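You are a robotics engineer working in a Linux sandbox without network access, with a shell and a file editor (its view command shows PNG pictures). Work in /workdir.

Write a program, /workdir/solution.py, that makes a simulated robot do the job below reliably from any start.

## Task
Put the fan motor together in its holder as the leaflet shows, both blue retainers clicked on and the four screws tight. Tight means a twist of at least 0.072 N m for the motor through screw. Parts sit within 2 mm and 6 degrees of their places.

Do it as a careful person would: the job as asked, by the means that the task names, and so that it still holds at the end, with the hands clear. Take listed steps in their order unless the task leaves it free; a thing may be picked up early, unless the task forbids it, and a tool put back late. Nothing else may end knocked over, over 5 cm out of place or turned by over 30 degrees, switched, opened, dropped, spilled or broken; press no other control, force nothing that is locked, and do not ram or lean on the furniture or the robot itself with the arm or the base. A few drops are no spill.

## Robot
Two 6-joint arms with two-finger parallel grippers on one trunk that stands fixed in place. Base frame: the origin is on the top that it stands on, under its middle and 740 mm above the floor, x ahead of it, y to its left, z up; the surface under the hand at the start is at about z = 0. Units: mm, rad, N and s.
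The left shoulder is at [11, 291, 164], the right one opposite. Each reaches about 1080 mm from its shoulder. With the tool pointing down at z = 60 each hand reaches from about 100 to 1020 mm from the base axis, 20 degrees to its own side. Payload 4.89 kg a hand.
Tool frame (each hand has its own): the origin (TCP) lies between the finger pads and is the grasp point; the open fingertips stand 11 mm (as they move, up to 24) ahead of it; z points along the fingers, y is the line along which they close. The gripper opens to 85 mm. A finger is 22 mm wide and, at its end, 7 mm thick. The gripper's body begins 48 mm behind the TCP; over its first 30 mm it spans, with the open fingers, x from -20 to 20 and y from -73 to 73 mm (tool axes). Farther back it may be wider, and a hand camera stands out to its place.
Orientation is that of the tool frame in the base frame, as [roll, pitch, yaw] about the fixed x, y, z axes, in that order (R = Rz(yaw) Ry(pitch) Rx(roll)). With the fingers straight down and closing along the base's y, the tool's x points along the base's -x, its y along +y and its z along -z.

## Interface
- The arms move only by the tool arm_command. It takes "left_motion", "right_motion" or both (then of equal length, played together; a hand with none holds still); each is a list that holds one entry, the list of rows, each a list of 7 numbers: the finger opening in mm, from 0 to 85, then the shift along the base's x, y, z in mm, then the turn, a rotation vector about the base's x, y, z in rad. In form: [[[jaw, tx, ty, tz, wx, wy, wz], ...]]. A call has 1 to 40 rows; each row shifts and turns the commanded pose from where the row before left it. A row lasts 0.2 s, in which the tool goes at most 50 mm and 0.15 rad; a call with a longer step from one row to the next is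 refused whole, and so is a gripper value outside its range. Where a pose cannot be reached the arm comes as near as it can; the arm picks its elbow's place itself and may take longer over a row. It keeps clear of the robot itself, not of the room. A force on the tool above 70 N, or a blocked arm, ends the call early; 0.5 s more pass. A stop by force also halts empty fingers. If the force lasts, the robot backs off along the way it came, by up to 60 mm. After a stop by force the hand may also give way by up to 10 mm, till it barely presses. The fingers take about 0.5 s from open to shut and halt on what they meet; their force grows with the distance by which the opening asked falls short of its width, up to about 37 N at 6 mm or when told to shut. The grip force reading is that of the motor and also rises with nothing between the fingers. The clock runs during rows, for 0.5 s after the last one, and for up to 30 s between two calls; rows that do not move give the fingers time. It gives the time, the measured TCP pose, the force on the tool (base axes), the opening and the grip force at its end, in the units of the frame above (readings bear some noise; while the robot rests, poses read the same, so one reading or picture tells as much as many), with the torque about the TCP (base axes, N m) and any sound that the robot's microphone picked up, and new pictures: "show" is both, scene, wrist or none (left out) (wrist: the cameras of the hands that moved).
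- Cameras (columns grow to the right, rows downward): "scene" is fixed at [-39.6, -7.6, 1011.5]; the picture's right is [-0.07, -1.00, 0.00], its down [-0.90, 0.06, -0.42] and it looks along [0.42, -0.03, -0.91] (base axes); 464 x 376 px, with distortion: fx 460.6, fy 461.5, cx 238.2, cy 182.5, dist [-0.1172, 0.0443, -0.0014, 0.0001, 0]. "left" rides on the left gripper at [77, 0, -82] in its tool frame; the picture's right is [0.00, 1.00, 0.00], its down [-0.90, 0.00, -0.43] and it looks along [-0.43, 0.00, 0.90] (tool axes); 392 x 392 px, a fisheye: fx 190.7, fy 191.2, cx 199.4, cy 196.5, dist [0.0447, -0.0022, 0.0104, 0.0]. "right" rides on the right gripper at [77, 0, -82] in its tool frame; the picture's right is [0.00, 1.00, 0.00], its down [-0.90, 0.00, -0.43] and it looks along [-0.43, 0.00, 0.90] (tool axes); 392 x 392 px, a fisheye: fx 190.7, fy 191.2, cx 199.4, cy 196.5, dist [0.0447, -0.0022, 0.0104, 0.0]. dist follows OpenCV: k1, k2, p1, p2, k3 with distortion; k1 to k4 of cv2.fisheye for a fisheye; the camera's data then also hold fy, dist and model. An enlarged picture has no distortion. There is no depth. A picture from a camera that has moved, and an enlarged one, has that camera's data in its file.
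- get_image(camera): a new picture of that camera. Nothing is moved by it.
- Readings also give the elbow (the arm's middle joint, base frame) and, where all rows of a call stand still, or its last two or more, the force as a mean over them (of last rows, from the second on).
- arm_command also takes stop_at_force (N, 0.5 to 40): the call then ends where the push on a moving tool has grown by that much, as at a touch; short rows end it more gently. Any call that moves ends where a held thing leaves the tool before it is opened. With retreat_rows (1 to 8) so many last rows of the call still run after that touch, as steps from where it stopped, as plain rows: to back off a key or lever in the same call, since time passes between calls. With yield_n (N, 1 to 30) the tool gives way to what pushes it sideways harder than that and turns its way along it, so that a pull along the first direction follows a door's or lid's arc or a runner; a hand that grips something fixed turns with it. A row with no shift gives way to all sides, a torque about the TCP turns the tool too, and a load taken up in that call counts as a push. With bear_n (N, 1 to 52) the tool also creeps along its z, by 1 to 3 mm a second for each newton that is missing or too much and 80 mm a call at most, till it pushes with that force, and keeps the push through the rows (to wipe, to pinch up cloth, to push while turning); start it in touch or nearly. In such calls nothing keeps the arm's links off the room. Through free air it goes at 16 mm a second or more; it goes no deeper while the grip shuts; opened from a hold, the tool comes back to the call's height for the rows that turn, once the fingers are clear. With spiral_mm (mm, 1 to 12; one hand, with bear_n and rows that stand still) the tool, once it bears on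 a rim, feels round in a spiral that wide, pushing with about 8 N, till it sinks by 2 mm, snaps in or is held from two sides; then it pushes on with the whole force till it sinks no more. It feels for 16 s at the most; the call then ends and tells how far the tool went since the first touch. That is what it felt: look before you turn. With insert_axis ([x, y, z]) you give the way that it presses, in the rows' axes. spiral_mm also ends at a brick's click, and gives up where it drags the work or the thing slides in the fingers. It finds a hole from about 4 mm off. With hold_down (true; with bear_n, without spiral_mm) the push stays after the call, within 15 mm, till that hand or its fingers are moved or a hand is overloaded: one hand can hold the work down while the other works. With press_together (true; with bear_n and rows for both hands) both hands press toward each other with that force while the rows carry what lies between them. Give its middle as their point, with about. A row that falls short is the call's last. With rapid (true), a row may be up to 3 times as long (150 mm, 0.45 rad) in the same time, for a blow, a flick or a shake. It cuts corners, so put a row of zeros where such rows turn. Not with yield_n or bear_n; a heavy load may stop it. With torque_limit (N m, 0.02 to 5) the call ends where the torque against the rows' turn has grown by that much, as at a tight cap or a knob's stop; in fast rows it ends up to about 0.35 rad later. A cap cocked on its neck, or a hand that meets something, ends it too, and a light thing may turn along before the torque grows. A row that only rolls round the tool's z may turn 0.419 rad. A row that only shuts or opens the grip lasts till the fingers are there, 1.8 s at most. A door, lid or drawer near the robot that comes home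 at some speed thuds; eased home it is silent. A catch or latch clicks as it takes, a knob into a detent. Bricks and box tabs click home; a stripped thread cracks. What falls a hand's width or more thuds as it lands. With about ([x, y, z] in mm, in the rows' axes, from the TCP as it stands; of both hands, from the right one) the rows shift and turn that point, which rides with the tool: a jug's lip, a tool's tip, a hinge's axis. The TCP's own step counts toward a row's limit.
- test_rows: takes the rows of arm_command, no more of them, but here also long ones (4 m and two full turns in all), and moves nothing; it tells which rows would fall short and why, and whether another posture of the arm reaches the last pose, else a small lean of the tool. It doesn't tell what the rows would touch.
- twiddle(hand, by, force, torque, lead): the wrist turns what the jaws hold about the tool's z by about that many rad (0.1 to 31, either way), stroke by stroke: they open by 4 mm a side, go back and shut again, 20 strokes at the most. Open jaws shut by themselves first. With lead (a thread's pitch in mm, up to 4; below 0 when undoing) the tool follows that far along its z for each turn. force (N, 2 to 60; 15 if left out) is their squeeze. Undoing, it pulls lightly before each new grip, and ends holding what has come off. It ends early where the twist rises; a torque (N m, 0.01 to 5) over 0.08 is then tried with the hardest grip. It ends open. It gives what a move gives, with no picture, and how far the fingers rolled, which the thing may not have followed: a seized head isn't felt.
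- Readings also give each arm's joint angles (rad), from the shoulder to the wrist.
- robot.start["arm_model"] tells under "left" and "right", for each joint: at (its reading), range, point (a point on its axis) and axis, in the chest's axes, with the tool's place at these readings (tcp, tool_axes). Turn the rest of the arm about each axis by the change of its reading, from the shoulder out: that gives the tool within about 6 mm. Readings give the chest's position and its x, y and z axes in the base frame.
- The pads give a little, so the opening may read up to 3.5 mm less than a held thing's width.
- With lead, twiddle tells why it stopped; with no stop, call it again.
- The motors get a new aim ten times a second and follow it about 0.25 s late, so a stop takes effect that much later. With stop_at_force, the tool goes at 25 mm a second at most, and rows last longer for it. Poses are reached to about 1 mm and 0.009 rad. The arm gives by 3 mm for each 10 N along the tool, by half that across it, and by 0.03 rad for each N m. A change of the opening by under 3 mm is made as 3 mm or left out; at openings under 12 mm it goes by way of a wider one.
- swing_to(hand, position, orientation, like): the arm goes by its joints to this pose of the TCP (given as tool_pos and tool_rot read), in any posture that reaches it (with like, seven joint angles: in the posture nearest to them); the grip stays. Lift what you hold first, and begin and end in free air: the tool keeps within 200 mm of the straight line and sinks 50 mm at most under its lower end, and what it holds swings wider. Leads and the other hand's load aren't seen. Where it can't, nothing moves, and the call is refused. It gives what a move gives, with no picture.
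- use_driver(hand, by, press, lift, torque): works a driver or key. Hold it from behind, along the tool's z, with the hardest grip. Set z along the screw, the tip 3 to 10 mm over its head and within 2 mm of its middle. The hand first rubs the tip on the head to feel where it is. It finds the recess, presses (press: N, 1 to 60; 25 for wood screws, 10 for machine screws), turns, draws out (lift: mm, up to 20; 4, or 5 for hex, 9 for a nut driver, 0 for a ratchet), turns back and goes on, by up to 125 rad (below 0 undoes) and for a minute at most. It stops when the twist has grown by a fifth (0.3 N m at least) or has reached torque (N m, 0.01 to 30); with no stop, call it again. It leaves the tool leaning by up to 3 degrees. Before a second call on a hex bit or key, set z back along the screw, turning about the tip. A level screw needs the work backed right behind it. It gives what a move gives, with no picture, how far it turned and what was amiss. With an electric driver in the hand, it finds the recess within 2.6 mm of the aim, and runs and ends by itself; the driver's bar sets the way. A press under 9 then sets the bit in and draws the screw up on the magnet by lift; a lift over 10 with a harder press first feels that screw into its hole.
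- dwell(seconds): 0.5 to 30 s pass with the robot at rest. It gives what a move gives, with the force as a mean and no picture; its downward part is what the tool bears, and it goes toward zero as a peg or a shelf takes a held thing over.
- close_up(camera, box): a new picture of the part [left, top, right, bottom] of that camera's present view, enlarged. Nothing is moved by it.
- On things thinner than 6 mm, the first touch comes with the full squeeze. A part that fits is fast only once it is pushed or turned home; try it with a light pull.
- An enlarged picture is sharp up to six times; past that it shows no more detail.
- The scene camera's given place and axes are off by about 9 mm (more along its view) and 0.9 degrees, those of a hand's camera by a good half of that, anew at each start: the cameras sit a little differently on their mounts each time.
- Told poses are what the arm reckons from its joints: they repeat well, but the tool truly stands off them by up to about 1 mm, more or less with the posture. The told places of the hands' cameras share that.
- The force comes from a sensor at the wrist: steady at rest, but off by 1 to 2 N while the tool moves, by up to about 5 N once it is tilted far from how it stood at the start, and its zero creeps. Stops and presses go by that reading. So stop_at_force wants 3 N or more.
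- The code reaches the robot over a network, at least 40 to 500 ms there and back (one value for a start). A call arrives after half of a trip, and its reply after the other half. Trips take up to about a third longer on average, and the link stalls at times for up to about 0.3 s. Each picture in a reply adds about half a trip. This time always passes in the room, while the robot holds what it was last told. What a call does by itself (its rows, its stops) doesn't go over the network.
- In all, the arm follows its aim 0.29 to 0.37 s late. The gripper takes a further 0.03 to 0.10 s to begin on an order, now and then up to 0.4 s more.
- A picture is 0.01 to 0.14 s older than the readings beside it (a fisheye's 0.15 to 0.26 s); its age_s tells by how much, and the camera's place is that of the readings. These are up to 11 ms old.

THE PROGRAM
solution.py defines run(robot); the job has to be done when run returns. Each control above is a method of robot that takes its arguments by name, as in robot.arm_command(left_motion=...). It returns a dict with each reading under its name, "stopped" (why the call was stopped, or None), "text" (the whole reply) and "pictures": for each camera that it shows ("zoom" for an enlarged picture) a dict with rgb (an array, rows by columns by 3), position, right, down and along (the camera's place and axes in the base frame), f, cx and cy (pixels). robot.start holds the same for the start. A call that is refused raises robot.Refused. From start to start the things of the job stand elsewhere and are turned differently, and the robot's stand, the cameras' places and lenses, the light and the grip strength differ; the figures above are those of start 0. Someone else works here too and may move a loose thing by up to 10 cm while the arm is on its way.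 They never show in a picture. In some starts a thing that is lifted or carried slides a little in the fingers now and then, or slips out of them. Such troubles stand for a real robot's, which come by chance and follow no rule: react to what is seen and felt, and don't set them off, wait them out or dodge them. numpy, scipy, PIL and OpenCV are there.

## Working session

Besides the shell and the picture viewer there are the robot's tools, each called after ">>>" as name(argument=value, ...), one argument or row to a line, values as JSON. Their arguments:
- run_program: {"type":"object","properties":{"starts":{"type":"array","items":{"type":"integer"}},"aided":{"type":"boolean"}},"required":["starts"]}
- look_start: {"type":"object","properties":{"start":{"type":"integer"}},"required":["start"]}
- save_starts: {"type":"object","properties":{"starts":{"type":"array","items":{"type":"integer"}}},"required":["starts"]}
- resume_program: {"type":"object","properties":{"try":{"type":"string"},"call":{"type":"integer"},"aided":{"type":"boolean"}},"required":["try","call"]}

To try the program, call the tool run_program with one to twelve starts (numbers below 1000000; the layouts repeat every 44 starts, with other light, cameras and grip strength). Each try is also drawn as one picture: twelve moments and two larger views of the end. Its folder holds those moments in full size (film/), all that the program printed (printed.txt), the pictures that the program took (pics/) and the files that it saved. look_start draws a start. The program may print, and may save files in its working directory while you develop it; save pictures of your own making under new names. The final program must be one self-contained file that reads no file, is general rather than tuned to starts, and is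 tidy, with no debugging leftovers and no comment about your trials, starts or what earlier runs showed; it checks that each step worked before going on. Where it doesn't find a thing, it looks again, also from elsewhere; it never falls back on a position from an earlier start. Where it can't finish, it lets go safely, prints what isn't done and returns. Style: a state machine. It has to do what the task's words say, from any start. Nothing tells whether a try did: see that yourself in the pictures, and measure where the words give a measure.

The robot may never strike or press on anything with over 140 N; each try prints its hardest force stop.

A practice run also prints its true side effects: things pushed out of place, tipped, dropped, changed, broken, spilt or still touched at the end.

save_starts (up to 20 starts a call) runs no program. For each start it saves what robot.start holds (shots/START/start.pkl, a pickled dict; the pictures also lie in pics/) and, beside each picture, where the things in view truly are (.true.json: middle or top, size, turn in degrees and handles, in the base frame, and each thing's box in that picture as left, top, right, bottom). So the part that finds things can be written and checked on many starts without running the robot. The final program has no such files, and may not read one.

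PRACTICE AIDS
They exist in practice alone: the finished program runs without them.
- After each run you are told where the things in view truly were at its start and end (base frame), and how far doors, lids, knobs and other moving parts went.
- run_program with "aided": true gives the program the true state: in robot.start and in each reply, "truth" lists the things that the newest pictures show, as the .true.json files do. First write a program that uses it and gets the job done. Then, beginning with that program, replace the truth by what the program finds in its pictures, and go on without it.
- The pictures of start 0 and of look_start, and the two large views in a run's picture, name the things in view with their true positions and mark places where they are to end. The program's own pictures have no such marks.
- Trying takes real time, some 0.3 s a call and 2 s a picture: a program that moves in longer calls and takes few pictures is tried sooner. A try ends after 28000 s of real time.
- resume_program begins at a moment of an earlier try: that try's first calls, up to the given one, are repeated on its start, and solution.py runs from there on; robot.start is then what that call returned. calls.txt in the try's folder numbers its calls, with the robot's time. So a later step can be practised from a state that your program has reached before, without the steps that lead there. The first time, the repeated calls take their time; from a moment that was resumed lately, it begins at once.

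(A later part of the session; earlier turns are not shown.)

>>> run_program(
  starts=[64,65,66,67,68,69,70,71,72,73,74,75],
  aided=true,
)

```text
start 64: the program ran to its end; ended at 2066 s after 1057 calls; force stops 0; side effects: none; picture: runs/031_start64/film.png
truly, at the start (base frame, mm): rear end shield middle [159.0, -8.0, 17.0], turned -24.0 degrees; wound stator middle [327.0, 303.0, 21.0], turned 79.0 degrees; front end shield middle [271.0, 204.0, 18.0], turned 166.0 degrees; motor rotor middle [476.0, 287.0, 17.0], turned 13.0 degrees; black spacer sleeve middle [447.0, 131.0, 5.0], turned 120.0 degrees; oil felt ring middle [193.0, 184.0, 5.0], turned 2.0 degrees; bronze bush middle [490.0, -181.0, 6.0], turned 49.0 degrees; red thrust washer middle [156.0, -251.0, 2.0], turned -55.0 degrees; oil felt ring middle [443.0, -38.0, 5.0], turned 32.0 degrees; bronze bush middle [335.0, 154.0, 6.0], turned -179.0 degrees; red thrust washer middle [253.0, -144.0, 2.0], turned -78.0 degrees; blue bearing retainer middle [223.0, -351.0, 5.0], turned -158.0 degrees; blue bearing retainer middle [330.0, -172.0, 5.0], turned 33.0 degrees; motor through screw middle [410.0, -140.0, 30.0], turned -90.0 degrees; motor through screw middle [410.0, -170.0, 30.0], turned -90.0 degrees; motor through screw middle [410.0, -200.0, 30.0], turned -90.0 degrees
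truly, at the end (base frame, mm): rear end shield middle [320.0, 25.0, 47.0], turned 0.0 degrees; wound stator middle [320.0, 25.0, 70.0], turned 91.0 degrees; front end shield middle [320.0, 25.0, 94.0], turned -179.0 degrees; motor rotor middle [320.0, 26.0, 86.0], turned 0.0 degrees; black spacer sleeve middle [320.0, 26.0, 86.0], turned 118.0 degrees; oil felt ring middle [193.0, 184.0, 5.0], turned 2.0 degrees; bronze bush middle [490.0, -181.0, 6.0], turned 49.0 degrees; oil felt ring middle [320.0, 25.0, 45.0], turned 31.0 degrees; bronze bush middle [320.0, 26.0, 46.0], turned -179.0 degrees; red thrust washer middle [320.0, 26.0, 56.0], turned -80.0 degrees; blue bearing retainer middle [223.0, -351.0, 5.0], turned -158.0 degrees; blue bearing retainer middle [320.0, 25.0, 51.0], turned 64.0 degrees; motor through screw middle [296.0, 0.0, 83.0], turned 14.0 degrees; motor through screw middle [295.0, 49.0, 83.0], turned 138.0 degrees; motor through screw middle [389.0, -133.0, 26.0], turned -32.0 degrees; motor through screw middle [344.0, 50.0, 83.0], turned 153.0 degrees
pick: the front end shield slipped out of the left hand (injected)
place: the screw slipped out of the right hand (injected)
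confirm: the screw does not sit in its place
pick: neither hand can get at the screw
nudge: neither hand can get at the screw
find: no screw is to be seen
pick: the screw is no longer where it was seen
pick: the screw is no longer where it was seen
pick: the screw is no longer where it was seen
pick: the screw is no longer where it was seen
find: no screw is to be seen
pick: the screw is no longer where it was seen
pick: the screw is no longer where it was seen
not done: screw
not done: driver
not done: bush
not done: felt ring
not done: retainer

start 65: the program ran to its end; ended at 2678 s after 1671 calls; force stops 0; side effects: none; picture: runs/031_start65/film.png
truly, at the start (base frame, mm): rear end shield middle [444.0, 46.0, 17.0], turned -114.0 degrees; wound stator middle [235.0, 363.0, 21.0], turned -3.0 degrees; front end shield middle [97.0, 134.0, 18.0], turned 168.0 degrees; motor rotor middle [414.0, 186.0, 17.0], turned -129.0 degrees; black spacer sleeve middle [239.0, 123.0, 5.0], turned -83.0 degrees; oil felt ring middle [258.0, 194.0, 5.0], turned -101.0 degrees; bronze bush middle [209.0, -212.0, 6.0], turned -108.0 degrees; red thrust washer middle [181.0, -109.0, 2.0], turned -97.0 degrees; oil felt ring middle [494.0, -208.0, 5.0], turned -77.0 degrees; bronze bush middle [467.0, -38.0, 6.0], turned 53.0 degrees; red thrust washer middle [365.0, -148.0, 2.0], turned -79.0 degrees; blue bearing retainer middle [269.0, -93.0, 5.0], turned -16.0 degrees; blue bearing retainer middle [325.0, -77.0, 5.0], turned -152.0 degrees; motor through screw middle [410.0, -90.0, 30.0], turned -90.0 degrees; motor through screw middle [410.0, -120.0, 30.0], turned -90.0 degrees; motor through screw middle [410.0, -150.0, 30.0], turned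 -90.0 degrees
truly, at the end (base frame, mm): rear end shield middle [320.0, 75.0, 47.0], turned -89.0 degrees; wound stator middle [320.0, 75.0, 70.0], turned 1.0 degrees; front end shield middle [320.0, 75.0, 94.0], turned -180.0 degrees; motor rotor middle [320.0, 75.0, 86.0], turned 158.0 degrees; black spacer sleeve middle [320.0, 74.0, 86.0], turned -85.0 degrees; oil felt ring middle [320.0, 75.0, 45.0], turned -100.0 degrees; bronze bush middle [209.0, -212.0, 6.0], turned -108.0 degrees; red thrust washer middle [320.0, 75.0, 56.0], turned -92.0 degrees; oil felt ring middle [494.0, -208.0, 5.0], turned -77.0 degrees; bronze bush middle [320.0, 75.0, 46.0], turned 55.0 degrees; red thrust washer middle [319.0, 74.0, 93.0], turned -79.0 degrees; blue bearing retainer middle [269.0, -93.0, 5.0], turned -16.0 degrees; blue bearing retainer middle [320.0, 75.0, 51.0], turned -151.0 degrees; motor through screw middle [295.0, 99.0, 83.0], turned -133.0 degrees; motor through screw middle [296.0, 50.0, 83.0], turned -62.0 degrees; motor through screw middle [387.0, -135.0, 3.0], turned 10.0 degrees
place: the bush slipped out of the left hand
confirm: the bush does not sit in its place
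place: the screw slipped out of the right hand (injected)
confirm: the screw does not sit in its place
place: the screw slipped out of the right hand (injected)
confirm: the screw does not sit in its place
find: no screw is to be seen
pick: the screw is no longer where it was seen
place: the screw slipped out of the right hand (injected)
confirm: the screw does not sit in its place
pick: the screw is no longer where it was seen
pick: the screw is no longer where it was seen
nudge: neither hand can get at the screw
nudge: neither hand can get at the screw
nudge: neither hand can get at the screw
not done: screw
not done: driver
not done: bush
not done: felt ring
not done: retainer

start 66: the program ran to its end; ended at 2005 s after 892 calls; force stops 0; side effects: none; picture: runs/031_start66/film.png
truly, at the start (base frame, mm): rear end shield middle [373.0, 232.0, 17.0], turned -91.0 degrees; wound stator middle [481.0, 297.0, 21.0], turned 37.0 degrees; front end shield middle [189.0, 103.0, 18.0], turned -117.0 degrees; motor rotor middle [486.0, 205.0, 17.0], turned -38.0 degrees; black spacer sleeve middle [263.0, -251.0, 5.0], turned -144.0 degrees; oil felt ring middle [344.0, -259.0, 5.0], turned 178.0 degrees; bronze bush middle [444.0, 103.0, 6.0], turned -165.0 degrees; red thrust washer middle [219.0, -115.0, 2.0], turned -119.0 degrees; oil felt ring middle [304.0, 204.0, 5.0], turned 35.0 degrees; bronze bush middle [486.0, 6.0, 6.0], turned 4.0 degrees; red thrust washer middle [363.0, -143.0, 2.0], turned -61.0 degrees; blue bearing retainer middle [250.0, -30.0, 5.0], turned 151.0 degrees; blue bearing retainer middle [158.0, -10.0, 5.0], turned 52.0 degrees; motor through screw middle [410.0, -90.0, 30.0], turned -90.0 degrees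; motor through screw middle [410.0, -120.0, 30.0], turned -90.0 degrees; motor through screw middle [410.0, -150.0, 30.0], turned -90.0 degrees
truly, at the end (base frame, mm): rear end shield middle [320.0, 75.0, 47.0], turned -90.0 degrees; wound stator middle [319.0, 75.0, 70.0], turned 0.0 degrees; front end shield middle [320.0, 75.0, 93.0], turned -89.0 degrees; motor rotor middle [320.0, 75.0, 86.0], turned -44.0 degrees; bronze bush middle [320.0, 75.0, 46.0], turned -122.0 degrees; oil felt ring middle [320.0, 75.0, 45.0], turned 37.0 degrees; bronze bush middle [319.0, 75.0, 112.0], turned 3.0 degrees; red thrust washer middle [320.0, 75.0, 93.0], turned -51.0 degrees; blue bearing retainer middle [320.0, 75.0, 116.0], turned 136.0 degrees; blue bearing retainer middle [320.0, 75.0, 51.0], turned 52.0 degrees; motor through screw middle [295.0, 100.0, 78.0], turned 2.0 degrees; motor through screw middle [344.0, 51.0, 78.0], turned -172.0 degrees; motor through screw middle [295.0, 51.0, 78.0], turned -130.0 degrees; motor through screw middle [344.0, 100.0, 78.0], turned -6.0 degrees; electric cross screwdriver middle [423.0, -284.0, 159.0], turned -90.0 degrees
pick: the washer slipped out of the right hand (injected)
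pick: the washer slipped out of the left hand
place: the washer slipped out of the right hand
confirm: the washer does not sit in its place
pick: the felt ring is not where the fingers took it

start 67: the program ran to its end; ended at 1579 s after 895 calls; force stops 0; side effects: none; picture: runs/031_start67/film.png
truly, at the start (base frame, mm): rear end shield middle [331.0, 162.0, 17.0], turned -25.0 degrees; wound stator middle [79.0, 101.0, 21.0], turned 52.0 degrees; front end shield middle [194.0, 236.0, 18.0], turned 77.0 degrees; motor rotor middle [469.0, 122.0, 17.0], turned -141.0 degrees; black spacer sleeve middle [162.0, 36.0, 5.0], turned -95.0 degrees; oil felt ring middle [244.0, -40.0, 5.0], turned -174.0 degrees; bronze bush middle [381.0, -65.0, 6.0], turned 128.0 degrees; red thrust washer middle [145.0, -243.0, 2.0], turned -108.0 degrees; oil felt ring middle [229.0, -213.0, 5.0], turned -25.0 degrees; bronze bush middle [372.0, -197.0, 6.0], turned 43.0 degrees; red thrust washer middle [315.0, -172.0, 2.0], turned -100.0 degrees; blue bearing retainer middle [234.0, -133.0, 5.0], turned 176.0 degrees; blue bearing retainer middle [495.0, -96.0, 5.0], turned 161.0 degrees; motor through screw middle [410.0, -140.0, 30.0], turned -90.0 degrees; motor through screw middle [410.0, -170.0, 30.0], turned -90.0 degrees; motor through screw middle [410.0, -200.0, 30.0], turned -90.0 degrees
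truly, at the end (base frame, mm): rear end shield middle [319.0, 25.0, 47.0], turned 0.0 degrees; wound stator middle [79.0, 101.0, 21.0], turned 52.0 degrees; front end shield middle [194.0, 236.0, 18.0], turned 77.0 degrees; motor rotor middle [469.0, 122.0, 17.0], turned -141.0 degrees; black spacer sleeve middle [162.0, 36.0, 5.0], turned -95.0 degrees; oil felt ring middle [320.0, 25.0, 52.0], turned -30.0 degrees; bronze bush middle [381.0, -65.0, 6.0], turned 128.0 degrees; red thrust washer middle [145.0, -243.0, 2.0], turned -108.0 degrees; oil felt ring middle [319.0, -6.0, 39.0], turned 30.0 degrees; bronze bush middle [317.0, 20.0, 46.0], turned 43.0 degrees; red thrust washer middle [315.0, -172.0, 2.0], turned -100.0 degrees; blue bearing retainer middle [234.0, -133.0, 5.0], turned 176.0 degrees; blue bearing retainer middle [495.0, -96.0, 5.0], turned 161.0 degrees; motor through screw middle [410.0, -140.0, 30.0], turned -90.0 degrees; motor through screw middle [410.0, -170.0, 30.0], turned -90.0 degrees; motor through screw middle [410.0, -200.0, 30.0], turned -90.0 degrees
place: the felt ring slipped out of the right hand (injected)
confirm: the felt ring does not sit in its place
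confirm: the felt ring does not sit in its place
confirm: the felt ring does not sit in its place
pick: the felt ring is not where the fingers took it
confirm: the felt ring does not sit in its place
nudge: neither hand can get at the felt ring
find: no felt ring is to be seen
find: no felt ring is to be seen
find: no felt ring is to be seen
not done: felt ring
not done: retainer
not done: washer
not done: stator
not done: rotor
not done: sleeve
not done: washer
not done: front end shield
not done: screw
not done: screw
not done: screw
not done: screw
not done: driver
not done: bush
not done: felt ring
not done: retainer

start 68: the program ran to its end; ended at 2333 s after 1097 calls; force stops 0; side effects: none; picture: runs/031_start68/film.png
truly, at the start (base frame, mm): rear end shield middle [407.0, 365.0, 17.0], turned 35.0 degrees; wound stator middle [435.0, -108.0, 21.0], turned 15.0 degrees; front end shield middle [159.0, 275.0, 18.0], turned -133.0 degrees; motor rotor middle [193.0, 82.0, 17.0], turned 90.0 degrees; black spacer sleeve middle [152.0, -363.0, 5.0], turned -54.0 degrees; oil felt ring middle [300.0, 104.0, 5.0], turned 169.0 degrees; bronze bush middle [476.0, -190.0, 6.0], turned 137.0 degrees; red thrust washer middle [198.0, -290.0, 2.0], turned -70.0 degrees; oil felt ring middle [466.0, 0.0, 5.0], turned -141.0 degrees; bronze bush middle [419.0, 17.0, 6.0], turned 87.0 degrees; red thrust washer middle [210.0, -221.0, 2.0], turned -75.0 degrees; blue bearing retainer middle [198.0, -74.0, 5.0], turned 13.0 degrees; blue bearing retainer middle [123.0, -110.0, 5.0], turned -41.0 degrees; motor through screw middle [410.0, -190.0, 30.0], turned -90.0 degrees; motor through screw middle [410.0, -220.0, 30.0], turned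 -90.0 degrees; motor through screw middle [410.0, -250.0, 30.0], turned -90.0 degrees
truly, at the end (base frame, mm): rear end shield middle [320.0, -25.0, 47.0], turned 0.0 degrees; wound stator middle [320.0, -25.0, 70.0], turned 0.0 degrees; front end shield middle [319.0, -25.0, 93.0], turned -180.0 degrees; motor rotor middle [320.0, -25.0, 86.0], turned 44.0 degrees; black spacer sleeve middle [320.0, -25.0, 86.0], turned 6.0 degrees; oil felt ring middle [320.0, -25.0, 45.0], turned -172.0 degrees; bronze bush middle [320.0, -25.0, 112.0], turned 135.0 degrees; red thrust washer middle [319.0, -25.0, 93.0], turned -27.0 degrees; oil felt ring middle [319.0, -25.0, 111.0], turned -144.0 degrees; bronze bush middle [320.0, -25.0, 46.0], turned 68.0 degrees; red thrust washer middle [320.0, -25.0, 56.0], turned -60.0 degrees; blue bearing retainer middle [320.0, -25.0, 51.0], turned 12.0 degrees; blue bearing retainer middle [319.0, -25.0, 116.0], turned -40.0 degrees; motor through screw middle [344.0, -49.0, 78.0], turned -21.0 degrees; motor through screw middle [295.0, -49.0, 78.0], turned 160.0 degrees; motor through screw middle [295.0, 0.0, 78.0], turned -37.0 degrees
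place: the rotor slipped out of the left hand (injected)
place: the screw slipped out of the right hand (injected)
confirm: the screw does not sit in its place
place: the screw slipped out of the right hand (injected)
confirm: the screw does not sit in its place
pick: the screw is no longer where it was seen

start 69: the program ran to its end; ended at 1698 s after 1501 calls; force stops 0; side effects: none; picture: runs/031_start69/film.png
truly, at the start (base frame, mm): rear end shield middle [265.0, -237.0, 17.0], turned 96.0 degrees; wound stator middle [481.0, 98.0, 21.0], turned 92.0 degrees; front end shield middle [369.0, 256.0, 18.0], turned 96.0 degrees; motor rotor middle [484.0, 157.0, 17.0], turned -57.0 degrees; black spacer sleeve middle [351.0, -268.0, 5.0], turned 65.0 degrees; oil felt ring middle [318.0, 28.0, 5.0], turned -172.0 degrees; bronze bush middle [450.0, 30.0, 6.0], turned -26.0 degrees; oil felt ring middle [305.0, 80.0, 5.0], turned -52.0 degrees; bronze bush middle [394.0, 72.0, 6.0], turned 95.0 degrees; blue bearing retainer middle [160.0, -41.0, 5.0], turned -42.0 degrees; blue bearing retainer middle [462.0, -38.0, 5.0], turned -170.0 degrees; motor through screw middle [410.0, -240.0, 30.0], turned -90.0 degrees; motor through screw middle [410.0, -270.0, 30.0], turned -90.0 degrees; motor through screw middle [410.0, -300.0, 30.0], turned -90.0 degrees; motor through screw middle [410.0, -330.0, 30.0], turned -90.0 degrees; leaflet middle [634.0, -75.0, 133.0], turned -90.0 degrees
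truly, at the end (base frame, mm): rear end shield middle [320.0, -75.0, 47.0], turned 90.0 degrees; wound stator middle [357.0, -38.0, 60.0], turned 93.0 degrees; front end shield middle [369.0, 256.0, 18.0], turned 96.0 degrees; motor rotor middle [484.0, 157.0, 17.0], turned -57.0 degrees; black spacer sleeve middle [351.0, -268.0, 5.0], turned 65.0 degrees; oil felt ring middle [318.0, 28.0, 5.0], turned -172.0 degrees; bronze bush middle [450.0, 30.0, 6.0], turned -26.0 degrees; oil felt ring middle [321.0, -74.0, 45.0], turned -62.0 degrees; bronze bush middle [321.0, -74.0, 46.0], turned 95.0 degrees; blue bearing retainer middle [320.0, -75.0, 51.0], turned 3.0 degrees; blue bearing retainer middle [462.0, -38.0, 5.0], turned -170.0 degrees; motor through screw middle [410.0, -240.0, 30.0], turned -90.0 degrees; motor through screw middle [410.0, -270.0, 30.0], turned -90.0 degrees; motor through screw middle [410.0, -300.0, 30.0], turned -90.0 degrees; motor through screw middle [410.0, -330.0, 30.0], turned -90.0 degrees; electric cross screwdriver middle [419.0, -435.0, 159.0], turned -90.0 degrees
truly, parts that move: way bar (green end pushed in: it drives in; red: o slides from -5 (shut) to 5 (open) mm: 5 at the start, 5 to 5 on the way, 5 at the end; electric cross screwdriver shaft turns from 0 (shut) to 360 (open) degrees: -0 at the start, -0 to -0 on the way, -0 at the end
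place: the stator slipped out of the left hand (injected)
confirm: the stator does not sit in its place
find: no stator is to be seen
find: no stator is to be seen
find: no stator is to be seen
find: no stator is to be seen
find: no stator is to be seen
find: no stator is to be seen
find: no stator is to be seen
find: no stator is to be seen
find: no stator is to be seen
find: no stator is to be seen
find: no stator is to be seen
not done: stator
not done: rotor
not done: sleeve
not done: washer
not done: front end shield
not done: screw
not done: screw
not done: screw
not done: screw
not done: driver
not done: bush
not done: felt ring
not done: retainer

start 70: the program ran to its end; ended at 1806 s after 976 calls; force stops 0; side effects: none; picture: runs/031_start70/film.png
truly, at the start (base frame, mm): rear end shield middle [309.0, 141.0, 17.0], turned -142.0 degrees; wound stator middle [451.0, 46.0, 21.0], turned -63.0 degrees; front end shield middle [470.0, 242.0, 18.0], turned -83.0 degrees; motor rotor middle [330.0, 308.0, 17.0], turned 23.0 degrees; black spacer sleeve middle [420.0, -46.0, 5.0], turned -102.0 degrees; oil felt ring middle [225.0, -220.0, 5.0], turned -80.0 degrees; bronze bush middle [448.0, -170.0, 6.0], turned -116.0 degrees; red thrust washer middle [346.0, -208.0, 2.0], turned -108.0 degrees; oil felt ring middle [497.0, -284.0, 5.0], turned 167.0 degrees; bronze bush middle [272.0, -371.0, 6.0], turned 13.0 degrees; red thrust washer middle [230.0, -284.0, 2.0], turned -91.0 degrees; blue bearing retainer middle [190.0, -99.0, 5.0], turned 52.0 degrees; blue bearing retainer middle [321.0, -265.0, 5.0], turned -45.0 degrees; motor through screw middle [410.0, -190.0, 30.0], turned -90.0 degrees; motor through screw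 middle [410.0, -220.0, 30.0], turned -90.0 degrees; motor through screw middle [410.0, -250.0, 30.0], turned -90.0 degrees
truly, at the end (base frame, mm): rear end shield middle [320.0, -25.0, 47.0], turned 180.0 degrees; wound stator middle [320.0, -24.0, 70.0], turned -90.0 degrees; front end shield middle [320.0, -24.0, 93.0], turned -90.0 degrees; motor rotor middle [320.0, -25.0, 86.0], turned 22.0 degrees; black spacer sleeve middle [320.0, -24.0, 86.0], turned -128.0 degrees; oil felt ring middle [320.0, -25.0, 45.0], turned -115.0 degrees; bronze bush middle [320.0, -25.0, 46.0], turned -133.0 degrees; red thrust washer middle [319.0, -25.0, 56.0], turned -63.0 degrees; oil felt ring middle [320.0, -24.0, 111.0], turned 137.0 degrees; bronze bush middle [320.0, -24.0, 112.0], turned 43.0 degrees; red thrust washer middle [320.0, -24.0, 93.0], turned -121.0 degrees; blue bearing retainer middle [320.0, -25.0, 51.0], turned 52.0 degrees; blue bearing retainer middle [320.0, -24.0, 116.0], turned -45.0 degrees; motor through screw middle [296.0, 0.0, 78.0], turned -3.0 degrees; motor through screw middle [344.0, -50.0, 78.0], turned -141.0 degrees; motor through screw middle [345.0, -1.0, 78.0], turned 21.0 degrees
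place: the felt ring slipped out of the left hand (injected)
confirm: the felt ring does not sit in its place
place: the retainer slipped out of the right hand (injected)
confirm: the retainer does not sit in its place
place: the retainer slipped out of the right hand (injected)
confirm: the retainer does not sit in its place

start 71: the program ran to its end; ended at 2696 s after 1894 calls; force stops 0; side effects: none; picture: runs/031_start71/film.png
truly, at the start (base frame, mm): rear end shield middle [326.0, 90.0, 17.0], turned -66.0 degrees; wound stator middle [409.0, 355.0, 21.0], turned 34.0 degrees; front end shield middle [300.0, 207.0, 18.0], turned -38.0 degrees; motor rotor middle [476.0, 26.0, 17.0], turned 160.0 degrees; black spacer sleeve middle [419.0, 127.0, 5.0], turned 4.0 degrees; oil felt ring middle [222.0, -121.0, 5.0], turned 137.0 degrees; bronze bush middle [472.0, -245.0, 6.0], turned 0.0 degrees; red thrust washer middle [260.0, -196.0, 2.0], turned -113.0 degrees; oil felt ring middle [482.0, -137.0, 5.0], turned 175.0 degrees; red thrust washer middle [288.0, -236.0, 2.0], turned -122.0 degrees; blue bearing retainer middle [161.0, 62.0, 5.0], turned 159.0 degrees; blue bearing retainer middle [324.0, -188.0, 5.0], turned 128.0 degrees; motor through screw middle [410.0, -190.0, 30.0], turned -90.0 degrees; motor through screw middle [410.0, -220.0, 30.0], turned -90.0 degrees; motor through screw middle [410.0, -250.0, 30.0], turned -90.0 degrees; motor through screw middle [410.0, -280.0, 30.0], turned -90.0 degrees
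truly, at the end (base frame, mm): 
pick: the stator slipped out of the left hand
place: the rotor slipped out of the left hand (injected)
confirm: the rotor does not sit in its place
place: the rotor slipped out of the left hand
confirm: the rotor does not sit in its place
place: the sleeve slipped out of the left hand
confirm: the sleeve does not sit in its place
place: the front end shield slipped out of the left hand (injected)
confirm: the front end shield does not sit in its place
place: the front end shield slipped out of the left hand
confirm: the front end shield does not sit in its place
find: no front end shield is to be seen
find: no front end shield is to be seen
find: no front end shield is to be seen
find: no front end shield is to be seen
find: no front end shield is to be seen
find: no front end shield is to be seen
find: no front end shield is to be seen
find: no front end shield is to be seen
find: no front end shield is to be seen
not done: front end shield
not done: screw
not done: screw
not done: screw
not done: screw
not done: driver
not done: bush
not done: felt ring
not done: retainer

start 72: the program ran to its end; ended at 2978 s after 1942 calls; force stops 0; side effects: none; picture: runs/031_start72/film.png
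truly, at the start (base frame, mm): rear end shield middle [132.0, -22.0, 17.0], turned -62.0 degrees; wound stator middle [398.0, 88.0, 21.0], turned -175.0 degrees; front end shield middle [253.0, 309.0, 18.0], turned 110.0 degrees; motor rotor middle [296.0, 199.0, 17.0], turned 74.0 degrees; black spacer sleeve middle [562.0, -282.0, 5.0], turned -106.0 degrees; oil felt ring middle [255.0, 78.0, 5.0], turned -24.0 degrees; bronze bush middle [208.0, -87.0, 6.0], turned 108.0 degrees; red thrust washer middle [167.0, -281.0, 2.0], turned -110.0 degrees; oil felt ring middle [284.0, -359.0, 5.0], turned -141.0 degrees; bronze bush middle [338.0, 63.0, 6.0], turned 105.0 degrees; red thrust washer middle [254.0, -230.0, 2.0], turned -57.0 degrees; blue bearing retainer middle [214.0, -139.0, 5.0], turned 73.0 degrees; blue bearing retainer middle [343.0, -201.0, 5.0], turned 84.0 degrees; motor through screw middle [410.0, -190.0, 30.0], turned -90.0 degrees; motor through screw middle [410.0, -220.0, 30.0], turned -90.0 degrees; motor through screw middle [410.0, -250.0, 30.0], turned -90.0 degrees
truly, at the end (base frame, mm): rear end shield middle [320.0, -25.0, 47.0], turned -90.0 degrees; wound stator middle [319.0, -25.0, 70.0], turned -180.0 degrees; front end shield middle [319.0, -25.0, 94.0], turned 90.0 degrees; motor rotor middle [319.0, -26.0, 86.0], turned 45.0 degrees; black spacer sleeve middle [319.0, -25.0, 86.0], turned -148.0 degrees; oil felt ring middle [319.0, -26.0, 45.0], turned 7.0 degrees; bronze bush middle [319.0, -26.0, 46.0], turned 107.0 degrees; red thrust washer middle [320.0, -26.0, 93.0], turned -108.0 degrees; oil felt ring middle [284.0, -359.0, 5.0], turned -141.0 degrees; bronze bush middle [338.0, 63.0, 6.0], turned 105.0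 degrees; red thrust washer middle [319.0, -25.0, 56.0], turned -43.0 degrees; blue bearing retainer middle [214.0, -139.0, 5.0], turned 73.0 degrees; blue bearing retainer middle [320.0, -25.0, 51.0], turned 85.0 degrees; motor through screw middle [394.0, -138.0, 26.0], turned 164.0 degrees; motor through screw middle [295.0, -50.0, 83.0], turned -63.0 degrees; motor through screw middle [344.0, -1.0, 83.0], turned 77.0 degrees
place: the bush slipped out of the right hand (injected)
confirm: the bush does not sit in its place
place: the screw slipped out of the right hand (injected)
confirm: the screw does not sit in its place
find: no screw is to be seen
pick: the screw is no longer where it was seen
pick: the screw is no longer where it was seen
pick: the screw is no longer where it was seen
pick: the screw is no longer where it was seen
nudge: neither hand can get at the screw
find: no screw is to be seen
pick: the screw is no longer where it was seen
pick: the screw is no longer where it was seen
pick: the screw is no longer where it was seen
pick: the screw is no longer where it was seen
find: no screw is to be seen
not done: screw
not done: driver
not done: bush
not done: felt ring
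not done: retainer

start 73: the program ran to its end; ended at 1951 s after 913 calls; force stops 0; side effects: none; picture: runs/031_start73/film.png
truly, at the start (base frame, mm): rear end shield middle [382.0, -115.0, 17.0], turned -161.0 degrees; wound stator middle [298.0, 71.0, 21.0], turned 21.0 degrees; front end shield middle [96.0, 248.0, 18.0], turned -139.0 degrees; motor rotor middle [368.0, 314.0, 17.0], turned 51.0 degrees; oil felt ring middle [261.0, -116.0, 5.0], turned -85.0 degrees; red thrust washer middle [285.0, -229.0, 2.0], turned -53.0 degrees; blue bearing retainer middle [418.0, -221.0, 5.0], turned -37.0 degrees; blue bearing retainer middle [226.0, -165.0, 5.0], turned -20.0 degrees; motor through screw middle [360.0, -190.0, 30.0], turned -90.0 degrees; motor through screw middle [360.0, -220.0, 30.0], turned -90.0 degrees; motor through screw middle [360.0, -250.0, 30.0], turned -90.0 degrees; motor through screw middle [360.0, -280.0, 30.0], turned -90.0 degrees; electric cross screwdriver middle [369.0, -385.0, 159.0], turned -90.0 degrees; way bar (green end pushed in: it drives in; red: o middle [364.0, -385.0, 108.0], slid to 5.0 (shut -5.0, open 5.0); leaflet middle [584.0, -25.0, 133.0], turned -90.0 degrees
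truly, at the end (base frame, mm): rear end shield middle [270.0, -25.0, 47.0], turned -180.0 degrees; wound stator middle [270.0, -25.0, 70.0], turned 0.0 degrees; front end shield middle [270.0, -24.0, 93.0], turned 180.0 degrees; motor rotor middle [270.0, -24.0, 86.0], turned 49.0 degrees; oil felt ring middle [270.0, -25.0, 45.0], turned -86.0 degrees; bronze bush middle [270.0, -24.0, 112.0], turned 138.0 degrees; red thrust washer middle [270.0, -25.0, 56.0], turned -84.0 degrees; blue bearing retainer middle [270.0, -24.0, 116.0], turned -36.0 degrees; blue bearing retainer middle [270.0, -25.0, 51.0], turned -20.0 degrees; motor through screw middle [295.0, 0.0, 78.0], turned -109.0 degrees; motor through screw middle [246.0, -49.0, 78.0], turned -118.0 degrees; motor through screw middle [246.0, 0.0, 78.0], turned -2.0 degrees; motor through screw middle [295.0, -49.0, 78.0], turned -176.0 degrees; electric cross screwdriver middle [368.0, -385.0, 159.0], turned -90.0 degrees
truly, parts that move: way bar (green end pushed in: it drives in; red: o slides from -5 (shut) to 5 (open) mm: 5 at the start, 5 to 5 on the way, 5 at the end; electric cross screwdriver shaft turns from 0 (shut) to 360 (open) degrees: -0 at the start, -9366.5 to -0 on the way, -9366.5 at the end
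pick: the front end shield slipped out of the left hand (injected)
pick: the front end shield is no longer where it was seen

start 74: the program ran to its end; ended at 1976 s after 1027 calls; force stops 0; side effects: none; picture: runs/031_start74/film.png
truly, at the start (base frame, mm): rear end shield middle [312.0, -103.0, 17.0], turned -9.0 degrees; wound stator middle [494.0, 346.0, 21.0], turned 5.0 degrees; front end shield middle [343.0, 465.0, 18.0], turned 154.0 degrees; motor rotor middle [447.0, 27.0, 17.0], turned -26.0 degrees; black spacer sleeve middle [452.0, 151.0, 5.0], turned -139.0 degrees; oil felt ring middle [510.0, -195.0, 5.0], turned -19.0 degrees; bronze bush middle [189.0, 109.0, 6.0], turned -17.0 degrees; red thrust washer middle [176.0, -185.0, 2.0], turned -89.0 degrees; oil felt ring middle [177.0, -109.0, 5.0], turned 107.0 degrees; bronze bush middle [399.0, 222.0, 6.0], turned -137.0 degrees; red thrust washer middle [458.0, -131.0, 2.0], turned -77.0 degrees; blue bearing retainer middle [215.0, 52.0, 5.0], turned 161.0 degrees; blue bearing retainer middle [233.0, -307.0, 5.0], turned -63.0 degrees; motor through screw middle [410.0, -90.0, 30.0], turned -90.0 degrees; motor through screw middle [410.0, -120.0, 30.0], turned -90.0 degrees; motor through screw middle [410.0, -150.0, 30.0], turned -90.0 degrees
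truly, at the end (base frame, mm): rear end shield middle [320.0, 75.0, 47.0], turned 0.0 degrees; wound stator middle [320.0, 75.0, 70.0], turned 0.0 degrees; front end shield middle [320.0, 75.0, 93.0], turned -180.0 degrees; motor rotor middle [320.0, 75.0, 86.0], turned -23.0 degrees; black spacer sleeve middle [320.0, 75.0, 86.0], turned -110.0 degrees; oil felt ring middle [320.0, 75.0, 111.0], turned -155.0 degrees; bronze bush middle [320.0, 75.0, 112.0], turned -17.0 degrees; red thrust washer middle [320.0, 75.0, 93.0], turned -73.0 degrees; oil felt ring middle [320.0, 75.0, 45.0], turned 119.0 degrees; bronze bush middle [320.0, 75.0, 46.0], turned -139.0 degrees; red thrust washer middle [320.0, 75.0, 56.0], turned -76.0 degrees; blue bearing retainer middle [320.0, 75.0, 51.0], turned -140.0 degrees; blue bearing retainer middle [320.0, 75.0, 116.0], turned -63.0 degrees; motor through screw middle [345.0, 51.0, 78.0], turned 145.0 degrees; motor through screw middle [296.0, 99.0, 78.0], turned 100.0 degrees; motor through screw middle [296.0, 50.0, 78.0], turned -121.0 degrees
place: the screw slipped out of the right hand (injected)
confirm: the screw does not sit in its place
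pick: the screw slipped out of the right hand (injected)
place: the felt ring slipped out of the left hand (injected)
confirm: the felt ring does not sit in its place

start 75: the program ran to its end; ended at 2080 s after 1063 calls; force stops 0; side effects: none; picture: runs/031_start75/film.png
truly, at the start (base frame, mm): rear end shield middle [206.0, 312.0, 17.0], turned 27.0 degrees; wound stator middle [411.0, 45.0, 21.0], turned -92.0 degrees; front end shield middle [356.0, 155.0, 18.0], turned 114.0 degrees; motor rotor middle [465.0, 191.0, 17.0], turned -22.0 degrees; black spacer sleeve middle [320.0, -148.0, 5.0], turned 3.0 degrees; oil felt ring middle [282.0, -116.0, 5.0], turned 44.0 degrees; bronze bush middle [353.0, -152.0, 6.0], turned 157.0 degrees; oil felt ring middle [481.0, -241.0, 5.0], turned 3.0 degrees; bronze bush middle [251.0, -261.0, 6.0], turned 157.0 degrees; red thrust washer middle [307.0, -210.0, 2.0], turned -59.0 degrees; blue bearing retainer middle [491.0, -2.0, 5.0], turned 24.0 degrees; blue bearing retainer middle [348.0, -259.0, 5.0], turned 119.0 degrees; motor through screw middle [410.0, -190.0, 30.0], turned -90.0 degrees; motor through screw middle [410.0, -220.0, 30.0], turned -90.0 degrees; motor through screw middle [410.0, -250.0, 30.0], turned -90.0 degrees; motor through screw middle [410.0, -280.0, 30.0], turned -90.0 degrees
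truly, at the end (base frame, mm): rear end shield middle [320.0, -25.0, 47.0], turned 0.0 degrees; wound stator middle [320.0, -25.0, 70.0], turned -90.0 degrees; front end shield middle [321.0, -25.0, 93.0], turned 90.0 degrees; motor rotor middle [321.0, -25.0, 86.0], turned -28.0 degrees; black spacer sleeve middle [321.0, -25.0, 86.0], turned 4.0 degrees; oil felt ring middle [320.0, -25.0, 45.0], turned 44.0 degrees; bronze bush middle [321.0, -25.0, 46.0], turned 172.0 degrees; oil felt ring middle [321.0, -25.0, 111.0], turned 48.0 degrees; bronze bush middle [321.0, -25.0, 112.0], turned -173.0 degrees; red thrust washer middle [321.0, -25.0, 56.0], turned -32.0 degrees; blue bearing retainer middle [321.0, -25.0, 116.0], turned 23.0 degrees; blue bearing retainer middle [320.0, -25.0, 51.0], turned 89.0 degrees; motor through screw middle [296.0, 0.0, 78.0], turned 0.0 degrees; motor through screw middle [345.0, -49.0, 78.0], turned -117.0 degrees; motor through screw middle [345.0, 0.0, 78.0], turned 25.0 degrees; motor through screw middle [296.0, -49.0, 78.0], turned -168.0 degrees
pick: the rotor slipped out of the left hand (injected)
place: the screw slipped out of the right hand (injected)
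confirm: the screw does not sit in its place
pick: the screw is no longer where it was seen
find: no screw is to be seen
pick: the screw is no longer where it was seen
pick: the screw is no longer where it was seen
pick: the felt ring slipped out of the left hand (injected)
```

```bash
cd /workdir; grep -H "INJECT dropped\|END done" runs/031_*/log.txt | sed 's/runs\/031_start//; s/\/log.txt:/ /' | cut -c1-100; n=$(grep -m2 "INJECT drop of" runs/031_start64/log.txt | tail -1 | awk '{print $1}'); W=175 ./lg 031_start64 $n $((n+130))
```

```text
64  461 1006.2 INJECT dropped near [270.53 202.77  34.2 ]
64  616 1339.8 INJECT dropped near [373.42 -89.01  55.3 ]
64 1057 2065.7 END done 13 cpu 223
65  564 1102.1 INJECT dropped near [ 410.74 -150.29   86.59]
65  983 1679.6 INJECT dropped near [368.76 -20.31 136.4 ]
65 1431 2307.4 INJECT dropped near [394.07 -99.33  87.01]
65 1671 2678.3 END done 13 cpu 274
66  374  796.0 INJECT dropped near [ 362.98 -143.26   59.2 ]
66  892 2004.9 END done 18 cpu 125
67  155  304.9 INJECT dropped near [318.96  25.4   79.  ]
67  895 1579.0 END done 2 cpu 387
68  313  649.1 INJECT dropped near [320.24 -25.76 106.52]
68  485 1090.6 INJECT dropped near [ 387.99 -165.29   85.09]
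68  630 1321.3 INJECT dropped near [ 399.56 -176.36   56.21]
68 1097 2332.8 END done 18 cpu 206
69  285  500.6 INJECT dropped near [320.22 -74.57  98.13]
69 1501 1697.6 END done 5 cpu 121
70  157  293.4 INJECT dropped near [319.94 -24.17 101.13]
70  264  456.4 INJECT dropped near [255.16 -61.54  76.64]
70  863 1626.3 INJECT dropped near [ 320.36 -164.16   56.83]
70  976 1805.8 END done 18 cpu 143
71  352  658.8 INJECT dropped near [448.    34.27  58.88]
71  669 1257.7 INJECT dropped near [307.44 115.14 189.28]
71 1894 2696.3 END done 9 cpu 235
72  142  285.9 INJECT dropped near [283.29 -45.29 102.33]
72  555 1087.6 INJECT dropped near [ 392.06 -132.63   56.5 ]
72 1942 2977.9 END done 13 cpu 322
73  462  932.9 INJECT dropped near [ 96.15 247.82  33.2 ]
73  913 1951.0 END done 18 cpu 206
74  512  988.4 INJECT dropped near [399.15 -70.76  56.59]
74  712 1288.5 INJECT dropped near [414.11 -56.56  62.37]
74  873 1703.3 INJECT dropped near [400.06 -40.02  54.43]
74 1027 1976.2 END done 18 cpu 138
75  311  592.3 INJECT dropped near [495.45 262.07  76.4 ]
75  564 1114.6 INJECT dropped near [ 407.73 -214.72   58.4 ]
75  946 1862.8 INJECT dropped near [ 482.11 -241.12   53.3 ]
75 1063 2079.7 END done 18 cpu 140
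 615 1336.2 INJECT drop of screw at row 1
 616 1339.8 INJECT dropped near [373.42 -89.01  55.3 ]
 616 1339.8 PRINT place: the screw slipped out of the right hand (injected)
 616 1339.8 == STATE RECOVER 13 screw cpu 107
 617 1341.3 == STATE CONFIRM 13 screw cpu 107
 623 1351.5   measure screw 0.17 tint [-0.08 -0.05  0.96]
 623 1351.5 sighted screw foot [347.54  -3.27  56.89] mid [347.55  -3.27  82.89] yaw 0.1 tilt 0.0 sc 0.17 miss [ 2.74 -2.99 -0.11] | TRUE [296.0, 0.0, 83.0] yaw 14.0 tilt 0 z 
 631 1371.1   locate screw ['0.56 t91 a91 [296.  31.  22.]', '0.54 t90 a91 [298.  32.   8.]', '0.51 t88 a-89 [296.  14.  26.]']
 631 1371.1 seek screw [319.64  24.    80.  ] -> screw foot [284.7   11.62  92.62] mid [284.31  37.61  91.99] yaw -89.7 tilt 91.4 sc 0.48 | TRUE [295.0, 49.0, 83.0] yaw 138.0 
 631 1371.1 PRINT confirm: the screw does not sit in its place
 631 1371.1 == STATE RECOVER 13 screw cpu 109
 632 1374.2 == STATE FIND 13 screw cpu 109
 632 1374.2 == STATE PICK 13 screw cpu 109
 634 1382.2 grasp left [283.77  73.08 112.01] [90.87 -4.18] held [59.89  0.   23.82] INDIRECT
 635 1382.2   measure screw 0.37 tint [-0.03 -0.07 -1.14]
 638 1386.3   locate screw ['0.48 t90 a91 [284.  28.  95.]', '0.43 t90 a91 [284.  28.  95.]']
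 638 1386.3 examined screw foot [284.26   2.23  94.64] mid [283.59  28.22  94.76] yaw 91.7 tilt 89.7 sc 0.48 | TRUE [295.0, 49.0, 83.0] yaw 138.0 tilt 0 z [57.0, 109.0] d=[-11
 638 1386.3 PRINT pick: neither hand can get at the screw
 638 1386.3 == STATE RECOVER 13 screw cpu 112
 639 1389.4 == STATE FIND 13 screw cpu 112
 639 1389.4 == STATE PICK 13 screw cpu 112
 639 1389.4 == STATE NUDGE 13 screw cpu 113
 639 1389.4 PRINT nudge: neither hand can get at the screw
 639 1389.4 == STATE RECOVER 13 screw cpu 174
 640 1420.8 == STATE FIND 13 screw cpu 174
 674 1470.3   locate screw ['0.14 t87 a40 [ 52. 231.   3.]', '0.10 t87 a-116 [ 59. 258.   8.]']
 674 1470.3 seek screw [ 61.24 243.61   3.39] -> None | TRUE [295.0, 49.0, 83.0] yaw 138.0 tilt 0 z [57.0, 109.0] d=[-233.76  194.61  -79.61]
 682 1486.8   locate screw ['0.16 t89 a-45 [  52. -243.   10.]', '0.12 t87 a123 [  56. -259.    3.]']
 682 1486.8 seek screw [  64.18 -245.71    3.38] -> None | TRUE [389.0, -133.0, 26.0] yaw -32.0 tilt 1 z [0.0, 52.0] d=[-324.82 -112.71  -22.62]
 688 1495.7   locate screw ['0.25 t87 a-1 [ 328. -265.    3.]']
 688 1495.7 seek screw [ 322.73 -268.04    3.37] -> None | TRUE [389.0, -133.0, 26.0] yaw -32.0 tilt 1 z [0.0, 52.0] d=[ -66.27 -135.04  -22.63]
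 730 1552.1   locate screw ['0.24 t87 a85 [349. -59.   3.]']
 730 1552.1 seek screw [348.78 -53.96   3.37] -> None | TRUE [389.0, -133.0, 26.0] yaw -32.0 tilt 1 z [0.0, 52.0] d=[-40.22  79.04 -22.63]
 738 1569.0   locate screw ['0.26 t87 a-85 [351. 107.   3.]']
 738 1569.0 seek screw [348.51 102.73   3.37] -> None | TRUE [295.0, 49.0, 83.0] yaw 138.0 tilt 0 z [57.0, 109.0] d=[ 53.51  53.73 -79.63]
 744 1577.3   locate screw ['0.41 t91 a-89 [540. 244.  11.]', '0.29 t89 a-99 [540. 244.  15.]']
 744 1577.3 seek screw [547.04 242.71   3.37] -> None | TRUE [295.0, 49.0, 83.0] yaw 138.0 tilt 0 z [57.0, 109.0] d=[252.04 193.71 -79.63]
```

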